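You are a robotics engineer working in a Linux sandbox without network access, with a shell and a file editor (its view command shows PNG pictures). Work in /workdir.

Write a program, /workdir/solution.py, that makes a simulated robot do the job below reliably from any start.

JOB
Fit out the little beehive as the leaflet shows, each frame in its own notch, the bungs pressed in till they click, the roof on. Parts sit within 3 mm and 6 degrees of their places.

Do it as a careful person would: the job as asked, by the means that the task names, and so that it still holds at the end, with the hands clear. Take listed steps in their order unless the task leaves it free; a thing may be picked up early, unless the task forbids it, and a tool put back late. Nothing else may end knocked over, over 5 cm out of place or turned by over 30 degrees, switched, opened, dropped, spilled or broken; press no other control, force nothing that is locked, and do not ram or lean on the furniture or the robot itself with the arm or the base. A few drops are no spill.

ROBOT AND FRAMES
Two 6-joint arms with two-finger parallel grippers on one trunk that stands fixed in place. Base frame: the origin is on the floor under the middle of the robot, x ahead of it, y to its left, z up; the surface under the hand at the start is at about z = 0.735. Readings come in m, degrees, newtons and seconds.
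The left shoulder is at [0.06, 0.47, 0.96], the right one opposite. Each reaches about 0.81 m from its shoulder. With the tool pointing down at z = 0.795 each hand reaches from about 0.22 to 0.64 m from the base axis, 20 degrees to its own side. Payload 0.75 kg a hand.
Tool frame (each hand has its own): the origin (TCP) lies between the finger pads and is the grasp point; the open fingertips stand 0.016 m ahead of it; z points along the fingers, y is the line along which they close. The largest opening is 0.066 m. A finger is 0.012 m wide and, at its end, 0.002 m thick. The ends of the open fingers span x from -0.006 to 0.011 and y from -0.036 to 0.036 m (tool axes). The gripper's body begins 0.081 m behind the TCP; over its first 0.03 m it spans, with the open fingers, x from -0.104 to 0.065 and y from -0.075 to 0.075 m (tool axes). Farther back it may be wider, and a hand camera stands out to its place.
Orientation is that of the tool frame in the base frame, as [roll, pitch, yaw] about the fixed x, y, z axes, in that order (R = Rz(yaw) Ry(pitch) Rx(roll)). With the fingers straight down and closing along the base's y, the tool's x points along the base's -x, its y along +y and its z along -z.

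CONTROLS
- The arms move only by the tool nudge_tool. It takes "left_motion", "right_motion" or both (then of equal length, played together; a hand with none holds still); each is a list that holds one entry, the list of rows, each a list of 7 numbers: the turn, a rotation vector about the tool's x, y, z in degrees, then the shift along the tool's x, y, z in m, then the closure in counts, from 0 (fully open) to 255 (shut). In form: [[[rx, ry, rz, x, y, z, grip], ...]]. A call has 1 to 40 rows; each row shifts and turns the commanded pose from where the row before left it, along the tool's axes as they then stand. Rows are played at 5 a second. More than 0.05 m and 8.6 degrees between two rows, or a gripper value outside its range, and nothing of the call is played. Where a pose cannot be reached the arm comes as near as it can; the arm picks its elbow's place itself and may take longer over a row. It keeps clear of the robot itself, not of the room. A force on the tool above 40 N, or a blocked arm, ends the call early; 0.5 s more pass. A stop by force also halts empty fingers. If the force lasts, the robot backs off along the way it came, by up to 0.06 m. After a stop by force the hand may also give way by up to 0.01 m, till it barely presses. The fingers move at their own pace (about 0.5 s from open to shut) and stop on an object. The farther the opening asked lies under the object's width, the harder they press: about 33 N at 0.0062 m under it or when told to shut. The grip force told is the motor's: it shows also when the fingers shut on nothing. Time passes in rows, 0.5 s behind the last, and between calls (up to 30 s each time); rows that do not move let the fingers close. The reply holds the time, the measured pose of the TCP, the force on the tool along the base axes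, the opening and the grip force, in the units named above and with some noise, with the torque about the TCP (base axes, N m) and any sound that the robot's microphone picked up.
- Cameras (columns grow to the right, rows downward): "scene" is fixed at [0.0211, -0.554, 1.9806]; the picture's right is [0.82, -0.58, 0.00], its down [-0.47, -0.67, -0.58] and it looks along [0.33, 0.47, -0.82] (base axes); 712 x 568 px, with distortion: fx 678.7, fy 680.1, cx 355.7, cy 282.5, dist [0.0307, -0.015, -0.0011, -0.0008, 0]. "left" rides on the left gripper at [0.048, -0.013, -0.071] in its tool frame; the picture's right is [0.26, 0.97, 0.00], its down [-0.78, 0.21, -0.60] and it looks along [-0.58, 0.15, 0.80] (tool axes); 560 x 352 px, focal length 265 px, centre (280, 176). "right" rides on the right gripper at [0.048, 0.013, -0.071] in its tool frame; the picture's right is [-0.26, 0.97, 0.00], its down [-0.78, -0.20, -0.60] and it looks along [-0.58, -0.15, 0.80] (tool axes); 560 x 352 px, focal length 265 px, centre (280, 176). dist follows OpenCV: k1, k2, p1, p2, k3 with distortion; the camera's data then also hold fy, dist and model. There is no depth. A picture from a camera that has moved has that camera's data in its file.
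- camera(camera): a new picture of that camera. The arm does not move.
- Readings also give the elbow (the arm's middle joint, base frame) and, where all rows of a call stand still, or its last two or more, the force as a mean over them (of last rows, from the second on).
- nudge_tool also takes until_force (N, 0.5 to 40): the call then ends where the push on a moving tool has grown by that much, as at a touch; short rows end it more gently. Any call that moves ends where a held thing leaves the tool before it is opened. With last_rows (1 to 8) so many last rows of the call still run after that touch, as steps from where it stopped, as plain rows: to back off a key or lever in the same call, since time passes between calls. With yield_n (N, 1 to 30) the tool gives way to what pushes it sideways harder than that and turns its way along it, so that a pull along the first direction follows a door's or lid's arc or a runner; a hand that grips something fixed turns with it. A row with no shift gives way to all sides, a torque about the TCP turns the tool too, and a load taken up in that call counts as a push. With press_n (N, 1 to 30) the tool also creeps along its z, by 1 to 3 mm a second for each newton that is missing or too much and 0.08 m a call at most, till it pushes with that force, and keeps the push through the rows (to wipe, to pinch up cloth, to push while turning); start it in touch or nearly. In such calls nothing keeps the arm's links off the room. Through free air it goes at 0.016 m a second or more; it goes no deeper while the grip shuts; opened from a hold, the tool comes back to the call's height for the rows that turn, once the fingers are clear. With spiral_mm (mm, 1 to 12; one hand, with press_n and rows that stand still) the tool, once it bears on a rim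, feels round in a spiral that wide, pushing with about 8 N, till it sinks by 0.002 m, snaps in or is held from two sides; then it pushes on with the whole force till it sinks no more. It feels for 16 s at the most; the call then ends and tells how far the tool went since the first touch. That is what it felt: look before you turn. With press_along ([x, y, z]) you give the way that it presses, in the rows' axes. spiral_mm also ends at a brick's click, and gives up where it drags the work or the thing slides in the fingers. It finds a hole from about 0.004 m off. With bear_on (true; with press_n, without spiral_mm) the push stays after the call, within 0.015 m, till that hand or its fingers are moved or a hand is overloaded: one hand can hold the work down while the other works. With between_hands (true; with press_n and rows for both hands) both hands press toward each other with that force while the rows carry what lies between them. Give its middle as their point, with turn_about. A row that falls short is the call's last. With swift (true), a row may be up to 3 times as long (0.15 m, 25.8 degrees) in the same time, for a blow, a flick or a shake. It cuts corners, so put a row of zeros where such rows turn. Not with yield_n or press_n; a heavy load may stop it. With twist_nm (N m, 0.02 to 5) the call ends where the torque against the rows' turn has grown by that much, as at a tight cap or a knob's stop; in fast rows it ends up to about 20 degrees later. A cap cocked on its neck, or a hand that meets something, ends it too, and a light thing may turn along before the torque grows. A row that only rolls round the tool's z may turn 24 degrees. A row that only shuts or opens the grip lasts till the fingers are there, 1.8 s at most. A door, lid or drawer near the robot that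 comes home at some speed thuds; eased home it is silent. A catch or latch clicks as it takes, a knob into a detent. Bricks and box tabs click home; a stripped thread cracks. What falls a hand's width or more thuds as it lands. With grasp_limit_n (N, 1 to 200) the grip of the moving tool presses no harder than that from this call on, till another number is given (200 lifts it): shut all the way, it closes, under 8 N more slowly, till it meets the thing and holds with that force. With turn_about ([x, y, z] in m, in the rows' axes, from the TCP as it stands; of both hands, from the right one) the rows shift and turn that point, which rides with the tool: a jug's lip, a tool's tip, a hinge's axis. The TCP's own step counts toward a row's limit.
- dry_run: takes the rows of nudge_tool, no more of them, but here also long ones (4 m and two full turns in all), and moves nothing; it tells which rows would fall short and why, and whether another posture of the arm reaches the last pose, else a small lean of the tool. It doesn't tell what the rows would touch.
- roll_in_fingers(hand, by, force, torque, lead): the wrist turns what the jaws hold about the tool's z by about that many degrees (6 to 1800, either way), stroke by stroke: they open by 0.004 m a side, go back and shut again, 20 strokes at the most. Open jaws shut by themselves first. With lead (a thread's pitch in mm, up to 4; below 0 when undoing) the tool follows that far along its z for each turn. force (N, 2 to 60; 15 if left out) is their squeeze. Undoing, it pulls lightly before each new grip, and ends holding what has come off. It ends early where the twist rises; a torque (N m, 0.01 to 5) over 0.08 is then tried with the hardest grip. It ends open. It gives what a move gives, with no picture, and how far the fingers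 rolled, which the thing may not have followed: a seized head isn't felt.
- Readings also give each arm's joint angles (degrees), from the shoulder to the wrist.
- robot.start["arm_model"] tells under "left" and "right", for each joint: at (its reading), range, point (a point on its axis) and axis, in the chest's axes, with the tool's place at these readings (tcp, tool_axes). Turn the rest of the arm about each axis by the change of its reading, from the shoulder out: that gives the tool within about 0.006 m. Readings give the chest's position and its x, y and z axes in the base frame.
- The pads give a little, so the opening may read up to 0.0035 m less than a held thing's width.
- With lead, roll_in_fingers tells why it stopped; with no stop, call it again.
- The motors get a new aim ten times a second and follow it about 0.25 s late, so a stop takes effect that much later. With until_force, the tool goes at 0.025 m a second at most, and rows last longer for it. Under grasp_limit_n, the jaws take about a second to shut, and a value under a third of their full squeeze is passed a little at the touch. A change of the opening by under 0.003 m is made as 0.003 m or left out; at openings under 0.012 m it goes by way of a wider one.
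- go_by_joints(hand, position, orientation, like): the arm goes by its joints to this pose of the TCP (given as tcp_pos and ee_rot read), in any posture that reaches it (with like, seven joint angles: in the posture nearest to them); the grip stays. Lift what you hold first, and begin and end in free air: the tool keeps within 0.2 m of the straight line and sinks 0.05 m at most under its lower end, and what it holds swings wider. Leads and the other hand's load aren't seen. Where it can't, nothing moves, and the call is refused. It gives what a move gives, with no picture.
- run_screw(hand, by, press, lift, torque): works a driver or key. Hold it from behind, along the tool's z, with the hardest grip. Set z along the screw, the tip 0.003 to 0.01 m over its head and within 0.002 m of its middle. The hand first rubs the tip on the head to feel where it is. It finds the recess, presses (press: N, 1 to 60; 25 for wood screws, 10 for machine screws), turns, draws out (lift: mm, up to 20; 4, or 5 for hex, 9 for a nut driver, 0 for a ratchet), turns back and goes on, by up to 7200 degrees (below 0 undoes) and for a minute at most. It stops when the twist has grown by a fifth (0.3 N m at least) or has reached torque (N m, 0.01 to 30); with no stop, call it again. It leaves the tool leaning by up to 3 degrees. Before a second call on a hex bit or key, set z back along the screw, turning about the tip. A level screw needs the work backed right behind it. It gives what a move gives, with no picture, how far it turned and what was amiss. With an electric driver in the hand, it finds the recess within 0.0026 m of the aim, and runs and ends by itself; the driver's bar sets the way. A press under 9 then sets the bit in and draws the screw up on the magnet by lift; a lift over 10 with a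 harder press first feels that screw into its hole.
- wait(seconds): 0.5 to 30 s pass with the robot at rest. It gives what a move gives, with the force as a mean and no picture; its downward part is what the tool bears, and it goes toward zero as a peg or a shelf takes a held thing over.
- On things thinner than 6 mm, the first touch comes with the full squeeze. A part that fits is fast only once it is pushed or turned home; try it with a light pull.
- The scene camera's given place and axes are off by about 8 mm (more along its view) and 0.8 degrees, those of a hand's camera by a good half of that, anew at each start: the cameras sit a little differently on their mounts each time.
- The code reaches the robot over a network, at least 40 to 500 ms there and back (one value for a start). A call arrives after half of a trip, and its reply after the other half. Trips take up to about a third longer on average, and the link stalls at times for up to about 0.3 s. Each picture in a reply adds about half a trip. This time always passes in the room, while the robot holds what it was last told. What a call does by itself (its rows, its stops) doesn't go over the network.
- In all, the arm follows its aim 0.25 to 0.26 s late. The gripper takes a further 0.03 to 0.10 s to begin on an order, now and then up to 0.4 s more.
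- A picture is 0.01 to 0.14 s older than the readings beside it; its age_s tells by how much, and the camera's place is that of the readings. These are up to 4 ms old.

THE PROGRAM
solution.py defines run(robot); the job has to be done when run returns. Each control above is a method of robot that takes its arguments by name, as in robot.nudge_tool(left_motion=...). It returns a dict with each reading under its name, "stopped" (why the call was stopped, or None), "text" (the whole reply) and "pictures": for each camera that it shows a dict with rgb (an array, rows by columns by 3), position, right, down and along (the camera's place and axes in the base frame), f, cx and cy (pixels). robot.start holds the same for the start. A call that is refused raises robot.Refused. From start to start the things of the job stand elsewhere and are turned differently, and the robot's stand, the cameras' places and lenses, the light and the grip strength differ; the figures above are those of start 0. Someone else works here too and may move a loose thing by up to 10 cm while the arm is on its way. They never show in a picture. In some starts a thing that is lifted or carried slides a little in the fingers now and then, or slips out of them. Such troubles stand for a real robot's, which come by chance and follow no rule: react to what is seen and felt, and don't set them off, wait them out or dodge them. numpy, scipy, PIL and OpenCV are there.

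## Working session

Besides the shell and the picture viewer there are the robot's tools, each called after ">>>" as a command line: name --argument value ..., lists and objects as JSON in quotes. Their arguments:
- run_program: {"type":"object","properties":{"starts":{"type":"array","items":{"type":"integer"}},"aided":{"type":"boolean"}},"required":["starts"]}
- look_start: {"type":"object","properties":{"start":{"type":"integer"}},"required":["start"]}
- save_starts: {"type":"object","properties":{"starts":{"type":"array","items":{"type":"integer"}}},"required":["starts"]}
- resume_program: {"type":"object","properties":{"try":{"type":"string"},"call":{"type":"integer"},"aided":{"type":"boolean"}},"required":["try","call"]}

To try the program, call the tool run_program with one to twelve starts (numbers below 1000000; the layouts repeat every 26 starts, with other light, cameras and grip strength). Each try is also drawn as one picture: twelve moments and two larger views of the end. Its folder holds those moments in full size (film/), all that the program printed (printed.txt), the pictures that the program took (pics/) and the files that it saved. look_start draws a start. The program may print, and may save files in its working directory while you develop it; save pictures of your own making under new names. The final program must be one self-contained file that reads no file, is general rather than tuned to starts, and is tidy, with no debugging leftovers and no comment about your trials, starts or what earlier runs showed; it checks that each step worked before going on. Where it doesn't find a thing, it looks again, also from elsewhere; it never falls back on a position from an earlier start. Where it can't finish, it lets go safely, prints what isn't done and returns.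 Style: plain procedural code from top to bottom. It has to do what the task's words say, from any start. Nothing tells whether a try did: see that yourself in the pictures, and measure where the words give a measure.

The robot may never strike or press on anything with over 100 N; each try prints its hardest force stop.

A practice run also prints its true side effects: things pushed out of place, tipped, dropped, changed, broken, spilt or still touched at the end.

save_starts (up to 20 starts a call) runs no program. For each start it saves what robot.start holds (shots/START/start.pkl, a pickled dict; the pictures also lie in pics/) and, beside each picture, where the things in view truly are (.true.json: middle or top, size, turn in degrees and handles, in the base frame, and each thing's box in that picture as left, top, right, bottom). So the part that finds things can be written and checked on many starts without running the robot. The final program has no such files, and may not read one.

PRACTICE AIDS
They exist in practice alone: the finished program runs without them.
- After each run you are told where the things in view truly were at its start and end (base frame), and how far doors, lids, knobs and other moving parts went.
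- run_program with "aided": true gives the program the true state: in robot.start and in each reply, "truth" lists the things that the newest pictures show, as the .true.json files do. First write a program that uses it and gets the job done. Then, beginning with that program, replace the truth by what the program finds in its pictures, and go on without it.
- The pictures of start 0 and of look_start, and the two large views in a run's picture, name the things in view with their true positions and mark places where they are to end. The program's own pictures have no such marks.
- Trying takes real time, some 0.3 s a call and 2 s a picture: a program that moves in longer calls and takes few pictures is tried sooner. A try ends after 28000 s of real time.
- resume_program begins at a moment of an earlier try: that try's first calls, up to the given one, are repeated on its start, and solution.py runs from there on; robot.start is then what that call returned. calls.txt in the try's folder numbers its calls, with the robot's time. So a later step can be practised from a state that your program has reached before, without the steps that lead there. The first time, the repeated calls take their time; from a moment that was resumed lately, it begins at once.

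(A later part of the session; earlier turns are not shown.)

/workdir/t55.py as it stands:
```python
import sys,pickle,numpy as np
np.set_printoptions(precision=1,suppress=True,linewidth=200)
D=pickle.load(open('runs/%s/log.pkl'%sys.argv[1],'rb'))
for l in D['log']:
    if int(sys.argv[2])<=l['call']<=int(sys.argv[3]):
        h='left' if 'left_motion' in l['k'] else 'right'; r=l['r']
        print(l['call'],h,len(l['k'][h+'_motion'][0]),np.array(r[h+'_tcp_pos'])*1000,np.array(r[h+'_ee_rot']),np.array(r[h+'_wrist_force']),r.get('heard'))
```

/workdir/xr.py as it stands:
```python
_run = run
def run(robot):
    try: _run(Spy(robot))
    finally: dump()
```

```bash
cd /workdir && awk -F'[][ ]' '{n=$2+0; if (n>0) c=n} c>=800 && c<=875' runs/037_start14/notes.txt | cut -c1-230; python3 t55.py 037_start14 843 850
```

```text
[804 1577s] press 21 [11.2 14.8 24.1] None height -0.4
[805 1579s] CHECKPOINT
[808 1595s] confirm roof score 0.73 n 714 strain 0.2 at [ 648.4 -215.1  743.9    0.1    0.1 -179.6]
[808 1595s] PLAN roof right 6.76 (1, 0) [ 648.6 -251.1  794.6  179.8  -59.9   90.5] True
[810 1600s] before roof score 0.66 n 304 strain 0.7 at [ 647.7 -214.6  743.8    0.1   -0.  -179.7] [ 0.7 -0.5 -0.6  0.  -0.1 -0. ] opening 0.038
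   lower -0.2 0.7 -13.4 r0.5 o0 f2 | 0.6 0.7 -8.5 r0.6 o0 f4 | 0.2 0.2 -4.2 r0.4 o0 f2 | 0.7 0.3 -1.6 r0.5 o0 f3 | 1.0 0.3 0.5 r0.6 o0 f5 (5)
[816 1608s] closed 0.0157 0.016
[818 1609s] held roof 1 score 0.66 n 269 [ 0.5 -0.   0.3  0.3  0.4 -0.4] width 15.7 
[819 1616s] watch 120 [ 373.6   75.8 1056.6  156.9   52.8  167. ]
[822 1628s] base score 0.70 n 288 strain 0.1 [-0.6 -0.2 -0.4 -0.   0.1  0. ]
[822 1628s] base score 0.00 n 0 strain 0.0 [0. 0. 0. 0. 0. 0.]
[822 1628s] held roof 1 score 0.61 n 577 [ 0.2  0.5 -0.8 -0.1 -0.3  0.3] width 15.7 
[823 1631s] hover again [ -1.18  -0.65 -12.27]
   lower -0.0 -0.2 -19.1 r0.4 o0 f-2 | -1.8 -0.6 -18.8 r0.3 o4 f1 | 0.1 0.5 -10.3 r0.5 o5 f-0 | -0.2 -0.0 -6.3 r0.6 o3 f-1 | -0.7 -0.7 -6.2 r0.3 o5 f1 | -0.1 -0.2 -4.0 r0.4 o4 f-2 | 0.1 -0.2 -2.8 r0.5 o5 f-0 | 0.7 0.1 2.4 r0.8 o2 
[835 1641s] base score 0.62 n 285 strain 0.3 [ 0.3 -0.1  0.2 -0.1 -0.   0.2]
[835 1641s] base score 0.00 n 0 strain 0.0 [0. 0. 0. 0. 0. 0.]
[835 1641s] held roof 1 score 0.62 n 528 [-0.5 -0.9  0.  -0.1  0.2  0.1] width 15.7 
[835 1641s] gate 0.033 end 0.025 heights 20.7 24.1 [ 1.   0.4 22.4  0.5 -0.5 -0.1]
   lower 0.8 0.2 -20.6 r0.7 o0 f-2 | 0.8 -0.5 -21.1 r0.3 o5 f0 | 1.4 -0.5 -13.8 r0.4 o5 f-0 | 1.0 -0.8 -11.2 r0.3 o6 f0 | 1.0 -0.7 -7.3 r0.4 o5 f0 | 0.9 -0.5 -5.6 r0.4 o6 f0 | 1.0 0.1 -0.8 r0.6 o2 f-1 | -1.0 -0.9 -0.4 r0.2 o4 f3 (
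[845 1650s] base score 0.70 n 234 strain 0.1 [-0.1 -0.3 -0.1 -0.   0.   0.1]
[845 1650s] base score 0.00 n 0 strain 0.0 [0. 0. 0. 0. 0. 0.]
[845 1650s] held roof 1 score 0.65 n 464 [ 0.3  0.7  0.2 -0.  -0.1  0.1] width 15.7 
[845 1650s] gate 0.009 end 0.0018 heights 1.0 2.5 [-1.7 -0.7  1.8  0.2 -0.2 -0.1]
[847 1654s] STOP stopped in row 7 (right hand): the force on the tool passed its limit at 40 N (the readings are from after the stop); the commanded pose is now the measured one []
[847 1654s] TROUBLE the right arm was held up
[849 1658s] STOP stopped in row 4 (right hand): the force on the tool passed its limit at 40 N (the readings are from after the stop); the commanded pose is now the measured one []
[854 1674s] watch 120 [ 351.1   64.8  998.3 -136.2   23.  -104.1]
[858 1690s] base score 0.41 n 287 strain 1.0 [-1.5  0.2 -1.   0.   0.2 -0. ]
[858 1690s] hive 2 score 0.71 n 296 [-1.2 -5.3 -0.9 -0.1  0.1  0.1]
[858 1690s] HIVE MOVED [-0.6 -3.6  0.   0.   0.   0.2]
[858 1690s] base score 0.74 n 285 strain 1.4 [-0.6 -1.7 -0.9 -0.1  0.1 -0.1]
[858 1690s] base score 0.00 n 0 strain 0.0 [0. 0. 0. 0. 0. 0.]
[858 1690s] held roof 1 score 0.83 n 609 [ 1.1  1.  -0.  -0.9  0.3 -2.1] width 15.7 
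[859 1695s] hover again [  1.11  -1.73 -37.42]
[860 1696s] STOP stopped in row 5 (right hand): the force on the tool passed its limit at 40 N (the readings are from after the stop); the commanded pose is now the measured one []
[860 1696s] TROUBLE the right arm was held up
[868 1719s] watch 120 [ 367.6   66.3  997.1  173.8   63.3 -171.7]
[872 1737s] base score 0.24 n 396 strain 0.5 [ 0.  -1.2 -0.2 -0.1  0.  -0.1]
[872 1737s] hive 2 score 0.36 n 493 [-4.9 -4.2 -1.1 -0.1  0.2 -1. ]
[872 1737s] hive 50 score 0.57 n 611 [-10.7  -9.8  -0.5   0.    0.   -1.5]
[872 1737s] HIVE MOVED [-10.6  -9.9   0.    0.    0.   -1.5]
[872 1737s] base score 0.66 n 359 strain 0.2 [ 0.1  0.1 -0.4  0.  -0.  -0. ]
[872 1737s] base score 0.00 n 0 strain 0.0 [0. 0. 0. 0. 0. 0.]
[872 1737s] held roof 1 score 0.81 n 557 [-0.8  0.1  0.2  1.  -3.9  1. ] width 15.7 
[873 1741s] STOP stopped in row 5 (right hand): the force on the tool passed its limit at 40 N (the readings are from after the stop); the commanded pose is now the measured one []
[873 1741s] TROUBLE the right arm was held up
843 right 1 [560.5  25.  913.9] [-179.3  -61.7   86.6] [-3.7 -3.2  3. ] None
846 right 5 [560.4  24.6 915.5] [-178.6  -61.4   86. ] [  9.5   7.5 -11.5] None
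847 right 8 [558.4  22.5 917.6] [-178.1  -60.8   86.3] [-13.8  -8.1  -1.8] None
849 right 4 [549.9  15.1 915.9] [-176.2  -59.5   84.6] [-11.2  -4.7  -2.8] None
850 right 4 [547.4  11.2 916.9] [-173.7  -58.4   82.1] [30.6 23.  -9.9] None
```

```bash
cd /workdir && ls && wc -l src/*.py dbg.py xr.py && cat mk.sh
```

```text
bundle.py
core.py
dbg.py
dyn.py
dyn2.py
dyn3.py
ev.py
explore_head.py
fing.py
head2.py
head3.py
k0.py
kin.py
mk.sh
models.py
mont.py
pfit.py
pics
plot.py
runs
shots
show.py
solution.py
src
start0
t1.py
t10.py
t11.py
t12.py
t13.py
t14.py
t15.py
t16.py
t17.py
t18.py
t19.py
t2.py
t20.py
t21.py
t22.py
t23.py
t24.py
t25.py
t26.py
t27.py
t28.py
t3.py
t30.py
t31.py
t32.py
t33.py
t34.py
t35.py
t36.py
t37.py
t38.py
t4.py
t40.py
t41.py
t42.py
t43.py
t44.py
t45.py
t46.py
t47.py
t48.py
t49.py
t5.py
t50.py
t51.py
t52.py
t53.py
t54.py
t55.py
t6.py
t7.py
t8.py
t9.py
tr.py
truth.py
v
vis.py
vw.py
x1.py
x10.py
x11.py
x2.py
x3.py
x4.py
x5.py
x6.py
x7.py
x8.py
x9.py
xr.py
zoom.py
   87 src/a_geo.py
  155 src/b_models.py
  165 src/c_vision.py
  170 src/d_arm.py
  121 src/e_space.py
  153 src/f_look.py
  276 src/g_find.py
  191 src/h_plan.py
  282 src/i_move.py
   95 src/j_job.py
   61 dbg.py
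    4 xr.py
 1760 total
#!/bin/bash
# mk.sh [extra run file]: concatenates src parts
cd /workdir
cat src/[a-y]_*.py > core.py
if [ -n "$1" ]; then cat core.py dbg.py "$@" > solution.py; else cat core.py src/z_run.py > solution.py; fi
python3 -c "import ast;ast.parse(open('solution.py').read())"
```

```bash
cd /workdir && cat src/a_geo.py src/b_models.py
```

```text
"""Fits out the little beehive with two arms, guided by the cameras.

Every thing of the kit is a set of convex solids whose edges are fitted to the pictures. The hive
serves to calibrate both arms; then each part is found, gripped, measured in the fingers, put in
its place and checked there. Lengths are in m, those of the solids in mm, angles in degrees.
"""
import itertools

import cv2
import numpy as np
from scipy.optimize import lsq_linear
from scipy.spatial import ConvexHull, KDTree
from scipy.spatial.transform import Rotation

random = np.random.default_rng(1)
X, Y, Z = np.eye(3)


# ---------------------------------------------------------------- poses

def turn(axis, degrees):
    """Rotation matrices about axis 0, 1 or 2."""
    angle = np.radians(degrees)
    i, j = (axis + 1) % 3, (axis + 2) % 3
    R = np.zeros(np.shape(angle) + (3, 3))
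    R[..., axis, axis] = 1
    R[..., i, i] = R[..., j, j] = np.cos(angle)
    R[..., j, i], R[..., i, j] = np.sin(angle), -np.sin(angle)
    return R


def pose(R=np.eye(3), p=(0, 0, 0)):
    T = np.zeros(np.broadcast_shapes(R.shape[:-2], np.shape(p)[:-1]) + (4, 4))
    T[..., :3, :3], T[..., :3, 3], T[..., 3, 3] = R, p, 1
    return T


def shift(p):
    return pose(p=p)


def inverse(T):
    R = np.swapaxes(T[..., :3, :3], -1, -2)
    return pose(R, -(R @ T[..., :3, 3:])[..., 0])


def apply(T, points):
    return np.asarray(points) @ np.swapaxes(T[..., :3, :3], -1, -2) + T[..., None, :3, 3]


def as_pose(step):
    """The pose of a step: a shift and a rotation vector in radians."""
    return pose(Rotation.from_rotvec(step[..., 3:]).as_matrix(), step[..., :3])


def as_step(T):
    return np.concatenate([T[..., :3, 3], Rotation.from_matrix(T[..., :3, :3]).as_rotvec()], -1)


def adjoint(T):
    """Carries a small step in the frame T over into the frame that T is given in."""
    R = T[:3, :3]
    return np.block([[R, np.cross(T[:3, 3], R.T).T], [0 * R, R]])


def spread(mm, degrees):
    """Standard deviations of a step."""
    return np.r_[np.broadcast_to(mm, 3) / 1000, np.radians(np.broadcast_to(degrees, 3))]


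def covariance(mm, degrees, frame=np.eye(4)):
    """Covariance of a step whose deviations are given in another frame."""
    root = adjoint(frame) * spread(mm, degrees)
    return root @ root.T


def between(start, end, count):
    """Poses along the straight way from start to end, the start left out."""
    return start @ as_pose(np.linspace(0, 1, count + 1)[1:, None] * as_step(inverse(start) @ end))


def apart(A, B):
    """Distance and angle between two poses."""
    step = as_step(inverse(A) @ B)
    return np.linalg.norm(step[..., :3], axis=-1), np.degrees(np.linalg.norm(step[..., 3:], axis=-1))


# ---------------------------------------------------------------- shapes of the kit

def box(x0, x1, y0, y1, z0, z1):
    return np.array([[x, y, z] for x in (x0, x1) for y in (y0, y1) for z in (z0, z1)], float)


def bevelled(x0, x1, y0, y1, z0, z1, by):
    return np.vstack([box(x0, x1, y0, y1, z0, z1 - by), box(x0 + by, x1 - by, y0 + by, y1 - by, z0, z1)])


def rounded(x0, x1, y0, y1, z0, z1, by):
    return np.vstack([box(x0, x1, y0 + by, y1 - by, z0 + by, z1 - by), box(x0 + by, x1 - by, y0, y1, z0 + by, z1 - by),
                      box(x0 + by, x1 - by, y0 + by, y1 - by, z0, z1)])


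def ring(x, y, z, radius, count=24):
    angle = np.arange(count) * 2 * np.pi / count
    return np.c_[x + radius * np.cos(angle), y + radius * np.sin(angle), np.full(count, z)]


def turned(x, y, profile, count=24):
    return np.vstack([ring(x, y, z, radius, count) for z, radius in profile])


def mirrored(axis, *solids):
    flip = 1 - 2 * np.eye(3)[axis]
    return list(solids) + [(stuff, corners * flip) for stuff, corners in solids]


NOTCHES = [(97, 19.1), (63, 19.1), (29, 19.1), (-5, 19.1), (-39, 19.1), (-66, 11.1), (-95, 15.1)]


def hive_solids():
    """The hive: x leads from its entrance to its back, z up from its feet."""
    solids = [('teal', box(-66, 66, -127, 127, 13.6, 23.4)), ('teal', rounded(-85, -60, -40.2, 40.2, 12, 21.8, 2)),
              ('black', box(-66.3, -66, -20, 20, 21.8, 33.8))]
    solids += mirrored(0, ('teal', box(59.9, 66, -114.9, 114.9, 23.4, 116.1)),
                       ('wood', box(49.8, 59.9, -114.9, 114.9, 23.4, 98.9)))
    solids += mirrored(1, ('teal', box(-66, 66, 114.9, 127, 23.4, 116.1)),
                       ('metal', box(-81.6, -66, 25.8, 31, 21.8, 39.8)),
                       ('metal', box(-81.6, -79.1, 18, 25.8, 21.8, 39.8)),
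                       ('wood', rounded(-124.2, -60, 19.9, 36.2, 2, 11.8, 2)),
                       ('peg', turned(-101, 28, [(11.8, 2.9), (23.8, 2.9), (24.9, 2)], 12)),
                       *mirrored(0, ('wood', box(48, 62.5, 100.5, 116.8, 0, 13.6))))
    edges = [114.9] + [y + side * width / 2 for y, width in NOTCHES for side in (1, -1)] + [-114.9]
    for high, low in zip(edges[::2], edges[1::2]):
        crest = box(49.8, 59.9, low + (low > -114), high - (high < 114), 115, 117)
        solids += mirrored(0, ('wood', np.vstack([box(49.8, 59.9, low, high, 98.9, 115), crest])))
    return solids


def frame_solids(bar, comb):
    return [(bar, box(-59, 59, -9, 9, 71, 82)), ('comb', box(-39, 39, -comb, comb, 7, 71)),
            ('wood', box(-39, 39, -8, 8, 0, 7))] + mirrored(0, ('wood', box(39, 45.5, -8, 8, 0, 71)))


def holder_solids(x, y, height):
    return (mirrored(1, ('holder', box(-x, x, y - 3.3, y, 0, height)))
            + mirrored(0, ('holder', box(x - 3.3, x, 3.3 - y, y - 3.3, 0, height))))


def finger_solids(width):
    """The fingers in the tool's frame: a wedge, a bulge and a base each."""
    wedge = np.array([[8, 0.36, 16.2], [-1.55, 0.1, 15.6], [8, 1.85, 16.2], [-1.55, 1.6, 15.6],
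                      [21, 7, -47], [-27.5, 7.2, -57], [21, 28.8, -47], [-27.5, 33, -57]])
    bulge = turned(14.5, -51.4, [(7.8, 12.9), (25, 12.9)], 16)[:, [0, 2, 1]]
    aside = Y * width * 500
    return mirrored(1, ('wedge', wedge + aside), ('bulge', bulge + aside), ('base', box(-25, 24, 8, 25, -68, -54) + aside))


HAND_BODY = [('rail', box(-27, 30, -75, 75, -111, -81)), ('motor', box(-30, 30, -25, 25, -215, -111)),
             ('bracket', box(-65, -30, -14, 14, -135, -112)), ('camera', box(30, 65, -25, 25, -90, -62)),
             ('block', apply(pose(turn(1, 25), [-82.5, 0, -104.6]), box(-22, 22, -22, 22, -30, 0)))]
SOLIDS = {
    'hive': hive_solids(),
    'block': [('red', box(-6, 6, -25, 25, 8, 30)), ('red', bevelled(-6, 6, -13, 13, 30, 44, 1))]
    + mirrored(1, ('red', box(-6, 6, 6, 25, 0, 8))),
    'landing': [('yellow', box(-19.5, 19.5, -40, 40, 0, 7.6)), ('yellow', bevelled(-19.5, -9.5, -18, 18, 7.6, 19.6, 1))],
    'honey': frame_solids('yellow', 8),
    'brood': frame_solids('brown', 8),
    'foundation': frame_solids('white', 1.5),
    'excluder': [('metal', box(-59, 59, -5, 5, 76.5, 87)), ('metal', box(-42.3, 42.3, -3, 3, 0, 8))]
    + mirrored(0, ('metal', box(42.3, 48.2, -3, 3, 0, 76.5))),
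    'feeder': [('green', box(-59, 59, -7, 7, 73.3, 84))] + mirrored(1, ('green', box(-46.8, 46.8, 13.8, 17, 0, 72.2)))
    + mirrored(0, ('green', box(43.6, 46.8, -13.8, 13.8, 0, 72.2))),
    'crown': [('wood', box(-66, 66, -127, 127, 3.9, 10.6)), ('wood', box(-57.6, 57.6, -7, 7, 10.6, 27.8))]
    + mirrored(0, ('wood', box(57.6, 66, -127, 127, 10.6, 30)))
    + mirrored(1, ('wood', box(-57.6, 57.6, 118.4, 127, 10.6, 30)), ('wood', box(-47.5, 47.5, 94, 113, 0, 3.9))),
    'bung': [('black', turned(0, 0, [(7, 14), (20.8, 14), (22, 12.8)])), ('cork', turned(0, 0, [(0, 7.5), (1.5, 9), (7, 9)]))],
    'roof': [('teal', bevelled(-8, 8, -45, 45, 38.3, 58.2, 1.5)), ('tin', box(-75.7, 75.7, -136.7, 136.7, 33, 38.3)),
             ('teal', box(-75.7, 75.7, -136.7, 136.7, 0, 33))],
    'frame holder': holder_solids(50, 12.8, 12),
    'excluder holder': holder_solids(51.6, 6.6, 10),
    'board': [('grey', box(-175, 155, -440, 440, -9, 0))],
    'table': [('wood', box(-2000, 2000, -2000, 2000, -500, -9))],
    'stand': [('black', box(-500, 180, -650, 650, 0, 840))],
    'leaflet': [('paper', box(0, 150, -235, 235, 0, 305))],
    'clutter': [('any', box(-400, 300, -700, 700, 0, 95))],
}
HOLES = {'landing': [ring(4, y, 7.6, 3.55, 16) for y in (-28, 28)], 'crown': [ring(0, y, 10.6, 9.4) for y in (-69.5, 69.5)]}


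def build_model(solids, holes=(), gap=2.0):
    """Points along those edges of the solids that can show, and the solids' bounding planes."""
    planes, edges = [], [(a, b, Z, Z, -1) for hole in holes for a, b in zip(hole, np.roll(hole, 1, 0))]
    for number, (_, corners) in enumerate(solids):
        hull = ConvexHull(corners)
        faces = hull.equations
        planes.append(faces[np.unique(faces.round(4) + 0.0, axis=0, return_index=True)[1]])
        for face, neighbours in enumerate(hull.neighbors):
            for corner, other in enumerate(neighbours):
                if other > face and faces[face, :3] @ faces[other, :3] < 0.9999:
                    ends = corners[np.delete(hull.simplices[face], corner)]
                    edges.append((*ends, faces[face, :3], faces[other, :3], number))
    start, end, first, second, solid = map(np.array, zip(*edges))
    length = np.linalg.norm(end - start, axis=1)
    count = np.maximum(1, np.round(length / gap)).astype(int)
    edge = np.repeat(np.arange(len(edges)), count)
    points = start[edge] + (end - start)[edge] * np.concatenate([(np.arange(n) + 0.5) / n for n in count])[:, None]
    first, second, solid = first[edge], second[edge], solid[edge]
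    most = max(map(len, planes))
    planes = np.array([np.resize(faces, (most, 4)) for faces in planes])

    # An edge is gone where a solid of the same stuff continues one of its faces, or where it is buried.
    ways = np.array([first - second, second - first, first + second])
    inside = np.array([(planes[..., :3] @ (points + 0.2 * way).T + planes[..., 3:]).max(1) < 0 for way in ways])
    inside &= np.arange(len(solids))[:, None] != solid
    beside = np.where(inside.any(1), inside.argmax(1), -1)
    filled = (beside >= 0).sum(0)
    stuff = np.array([name for name, _ in solids] + ['hole'])
    keep = (solid < 0) | (filled % 2 == 0) | ((filled == 1) & (stuff[beside[:2].max(0)] != stuff[solid]))
    outward = ways[np.where(beside[2] < 0, 2, np.where(beside[0] < 0, 0, 1)), np.arange(len(points))]
    samples = dict(points=points / 1000, along=((end - start) / count[:, None])[edge] / 1000, outward=outward / 4000,
                   first=first, second=second, stuff=stuff[solid], convex=(filled == 0) & (solid >= 0),
                   smooth=(solid >= 0) & ((first * second).sum(1) > 0.85))
    return dict({key: value[keep] for key, value in samples.items()}, planes=planes * [1, 1, 1, 0.001],
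                boxes=np.array([[corners.min(0), corners.max(0)] for _, corners in solids]) / 1000)


def surface_points(solids, gap):
    """The solids' corners, and points on their faces about gap apart."""
    points = []
    for _, corners in solids:
        triangles = corners[ConvexHull(corners).simplices]
        count = int(2 * np.ptp(corners, axis=0).max() / gap) + 1
        shares = np.array([(i, j, count - i - j) for i in range(count + 1) for j in range(count + 1 - i)]) / count
        dense = np.vstack([corners, *(shares @ triangles)])
        points += [corners[::len(corners) // 12 + 1], dense[np.unique(np.round(dense / gap), axis=0, return_index=True)[1]]]
    return np.unique(np.vstack(points), axis=0) / 1000


MODELS = {kind: build_model(solids, HOLES.get(kind, ()), 2.0 if kind not in ('table', 'stand', 'clutter') else 200)
          for kind, solids in SOLIDS.items()}
```

```bash
cd /workdir && cat src/c_vision.py
```

```text
# ---------------------------------------------------------------- fitting shapes to pictures

def project(picture, points):
    """Pixels of points that are given in the camera's frame."""
    depth = np.maximum(points[..., 2], 1e-3)
    x, y = points[..., 0] / depth, points[..., 1] / depth
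    if picture.get('dist') is not None:
        k1, k2, p1, p2 = picture['dist'][:4]
        r = np.minimum(x * x + y * y, 1)
        radial = 1 + k1 * r + k2 * r * r
        x, y = x * radial + 2 * p1 * x * y + p2 * (r + 2 * x * x), y * radial + p1 * (r + 2 * y * y) + 2 * p2 * x * y
    return np.stack([picture['f'] * x + picture['cx'], (picture.get('fy') or picture['f']) * y + picture['cy']], -1) - 0.5


def pixel_values(image, pixels, outside):
    column, row = np.moveaxis(np.round(pixels).astype(int), -1, 0)
    height, width = image.shape[:2]
    values = image[np.clip(row, 0, height - 1), np.clip(column, 0, width - 1)]
    values[(column < 2) | (column > width - 3) | (row < 2) | (row > height - 3)] = outside
    return values


def develop(shot):
    """A picture of the robot with what the fitting needs; 'view' takes points into the camera's frame."""
    axes = Rotation.from_matrix(np.array([shot['right'], shot['down'], shot['along']], float).T).as_matrix()
    return dict(shot, view=inverse(pose(axes, shot['position'])), hidden=np.zeros(shot['rgb'].shape[:2], bool),
                light=cv2.GaussianBlur(shot['rgb'].astype(np.float32) + 30, (0, 0), 0.7),
                hsv=cv2.cvtColor(cv2.GaussianBlur(shot['rgb'].astype(np.float32), (0, 0), 1), cv2.COLOR_RGB2HSV))


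def mask_of(picture, solids, T):
    """The pixels that solids at the pose T cover."""
    mask = np.zeros(picture['rgb'].shape[:2], np.uint8)
    for _, corners in solids:
        local = apply(picture['view'] @ T, corners / 1000)
        if local[:, 2].max() > 0.01:
            cv2.fillConvexPoly(mask, cv2.convexHull(np.clip(project(picture, local), -9000, 9000).round().astype(np.int32)), 1)
    return cv2.dilate(mask, np.ones((5, 5), np.uint8)) > 0


def free_share(model, eye, points):
    """How much of each line of sight from eye to the points is free of the model's solids."""
    planes = model['planes'].astype(np.float32)
    height = (planes[..., :3] @ eye.astype(np.float32) + planes[..., 3])[..., None]
    rise = planes[..., :3] @ (points - eye).T.astype(np.float32)
    crossing = -height / np.where(rise == 0, np.float32(1e-12), rise)
    entry = np.where(rise < 0, crossing, 0).max(1)
    return np.where(entry < np.where(rise >= 0, crossing, 1).min(1), entry, 1).min(0)


def unscreened(eye, points, screens):
    """Which of the points can be seen from eye past the screens (model, pose)."""
    seen = np.ones(len(points), bool)
    for model, T in screens:
        seen[seen] = free_share(model, apply(inverse(T), [eye])[0], apply(inverse(T), points[seen])) == 1
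    return seen


def shown(picture, model, T, screens=(), in_view=True):
    """Edge points of the model at the pose T that the camera can see, about three pixels apart."""
    local = picture['view'] @ T
    eye = inverse(local)[:3, 3]
    points = apply(local, model['points'])
    pixels = project(picture, points)
    first, second = (((eye - model['points']) * model[face]).sum(1) > 0 for face in ('first', 'second'))
    good = (points[:, 2] > 0.015) & (~model['smooth'] | (first != second)) & (first | second | ~model['convex'])
    if in_view:
        good &= ~pixel_values(picture['hidden'], pixels, True)
    index = np.flatnonzero(good)
    size = np.linalg.norm(project(picture, points[index] + model['along'][index] @ local[:3, :3].T) - pixels[index], axis=1)
    index = index[np.diff(np.floor(np.cumsum(np.minimum(size / 3, 1))), prepend=0) > 0]
    lifted = apply(T, model['points'][index] + model['outward'][index])
    index = index[unscreened(inverse(picture['view'])[:3, 3], lifted, [(model, T), *screens])]

    # An edge that shows close behind a nearer one would be mistaken for it.
    pairs = index[KDTree(pixels[index]).query_pairs(4, output_type='ndarray')]
    depth = points[pairs, 2]
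    return np.setdiff1d(index, pairs[depth > depth[:, ::-1] * (1 + 12 / picture['f'])])


def edge_offsets(picture, model, T, index, reach):
    """For each edge point: pixels to the nearest edge of the picture, its strength, how a step of T moves the point,
    and the variance of the offset, which counts in that real edges are rounded."""
    local = picture['view'] @ T
    points = apply(local, model['points'][index])
    pixels = project(picture, points)
    tangent = project(picture, points + 0.1 * model['along'][index] @ local[:3, :3].T) - pixels
    tangent /= np.linalg.norm(tangent, axis=1, keepdims=True) + 1e-12
    normal = np.c_[-tangent[:, 1], tangent[:, 0]]
    slope = np.c_[normal, -(normal * points[:, :2]).sum(1) / points[:, 2]] * (picture['f'] / points[:, 2:]) @ local[:3, :3]
    ticks = np.arange(-reach - 1, reach + 1.01, 0.5)
    line = pixels[:, None] + ticks[:, None] * normal[:, None]
    profile = sum(cv2.remap(picture['light'], (line + side * tangent[:, None]).astype(np.float32), None, cv2.INTER_LINEAR,
                            borderMode=cv2.BORDER_REPLICATE) for side in (-1.2, 0, 1.2))
    contrast = np.linalg.norm((profile[:, 2:] - profile[:, :-2]) / profile.mean(1, keepdims=True), axis=2)
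    before, here, after, ticks = contrast[:, :-2], contrast[:, 1:-1], contrast[:, 2:], ticks[2:-2]
    peak = (here >= before) & (here > after) & (here > 0.03) & ~pixel_values(picture['hidden'], line[:, 2:-2], True)
    merit = peak * np.sqrt(np.minimum(here, 0.6)) * np.exp(-0.5 * (ticks / (0.6 * reach)) ** 2)
    best = np.arange(len(index)), merit.argmax(1)
    found = merit[best] > 0
    offset = ticks[best[1]] + 0.25 * (before - after)[best] / np.minimum((before - 2 * here + after)[best], -1e-6)
    return (found * offset, found * np.minimum(here[best] / 0.15, 1), np.c_[slope, np.cross(model['points'][index], slope)],
            reach ** 2 / 2 + (0.0015 * picture['f'] / points[:, 2]) ** 2)


def refine(views, T, expected, doubt, reaches=(8, 5, 3, 2, 2)):
    """Fits a pose to the edges in views (picture, model, screens), given what was expected and with what covariance."""
    prior = np.linalg.inv(doubt)
    for number, reach in enumerate(reaches):
        if number % 2 == 0:
            indices = [shown(picture, model, T, screens) for picture, model, screens in views]
        found = [edge_offsets(picture, model, T, index, reach) for (picture, model, _), index in zip(views, indices) if len(index)]
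        if not found:
            return dict(pose=expected, doubt=doubt, score=0.0, count=0, strain=0.0)
        offset, strength, jacobian, variance = map(np.concatenate, zip(*found))
        away, step = as_step(inverse(expected) @ T), np.zeros(6)
        for scale in (0.5, 0.5, 0.3, 0.3):
            weight = strength / (1 + ((offset - jacobian @ step) / (scale * reach)) ** 2) ** 2 / variance
            information = jacobian.T * weight @ jacobian + prior
            step = np.linalg.solve(information, jacobian.T * weight @ offset - prior @ away)
        T = T @ as_pose(step)
    score = np.mean(strength * np.exp(-0.5 * ((offset - jacobian @ step) / 0.8) ** 2))
    return dict(pose=T, doubt=np.linalg.inv(information), score=score, count=len(offset), strain=(away + step) @ prior @ (away + step))


def edge_maps(picture, blur):
    """How near each pixel lies to an edge, for each of twelve directions."""
    if ('edges', blur) not in picture:
        across, down = (cv2.Sobel(np.log(picture['light']), -1, *way) / 8 for way in ((1, 0), (0, 1)))
        a, b, c = (across * across).sum(2), (down * down).sum(2), (across * down).sum(2)
        strength, angle = np.clip((np.sqrt(a + b) - 0.02) / 0.1, 0, 1) * ~picture['hidden'], np.arctan2(2 * c, a - b)
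        disc = cv2.getStructuringElement(cv2.MORPH_ELLIPSE, (2 * blur + 1, 2 * blur + 1))
        maps = [cv2.GaussianBlur(strength * np.maximum(np.cos(angle - k * np.float32(np.pi / 6)), 0) ** 6, (0, 0), 0.8) for k in range(12)]
        maps = np.dstack([cv2.GaussianBlur(cv2.dilate(one, disc), (0, 0), 0.6 * blur) for one in maps])
        maps[picture['hidden']] = maps[:2] = maps[-2:] = maps[:, :2] = maps[:, -2:] = 0.2
        picture['edges', blur] = (250 * maps).astype(np.uint8)
    return picture['edges', blur]


def rough_scores(picture, model, poses, index, blur):
    """How well these edge points lie on the picture's edges, for many poses."""
    maps, scores = edge_maps(picture, blur), []
    index = index[::len(index) // 90 + 1]
    for first in range(0, len(poses), 4000):
        local = (picture['view'] @ poses[first:first + 4000]).astype(np.float32)
        pixels = project(picture, apply(local, model['points'][index].astype(np.float32)))
        tangent = project(picture, apply(local, (model['points'] + model['along'])[index].astype(np.float32))) - pixels
        direction = np.round(np.arctan2(tangent[..., 0], -tangent[..., 1]) * (12 / np.pi)).astype(int) % 12
        column, row = (np.clip(pixels[..., k] + 0.5, 0, maps.shape[1 - k] - 1).astype(int) for k in (0, 1))
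        scores.append(maps[row, column, direction].sum(1) / 250 / max(len(index), 1))
    return np.concatenate(scores)


def merit(fit):
    return (fit['score'] - 0.3) * fit['count'] - fit['strain'] / 2


def search(views, expected, doubt, tries=3000, keep=5):
    """Like refine, but it first tries many poses that the covariance allows."""
    poses = expected @ as_pose(random.normal(size=(tries, 6)) @ np.linalg.cholesky(doubt).T)
    scores = sum(rough_scores(picture, model, poses, shown(picture, model, expected, screens), 4) for picture, model, screens in views)
    starts = [expected, *poses[np.argsort(-scores)[:keep]]]
    return max((refine(views, start, expected, doubt, (10, 8, 5, 3, 2, 2)) for start in starts), key=merit)
```

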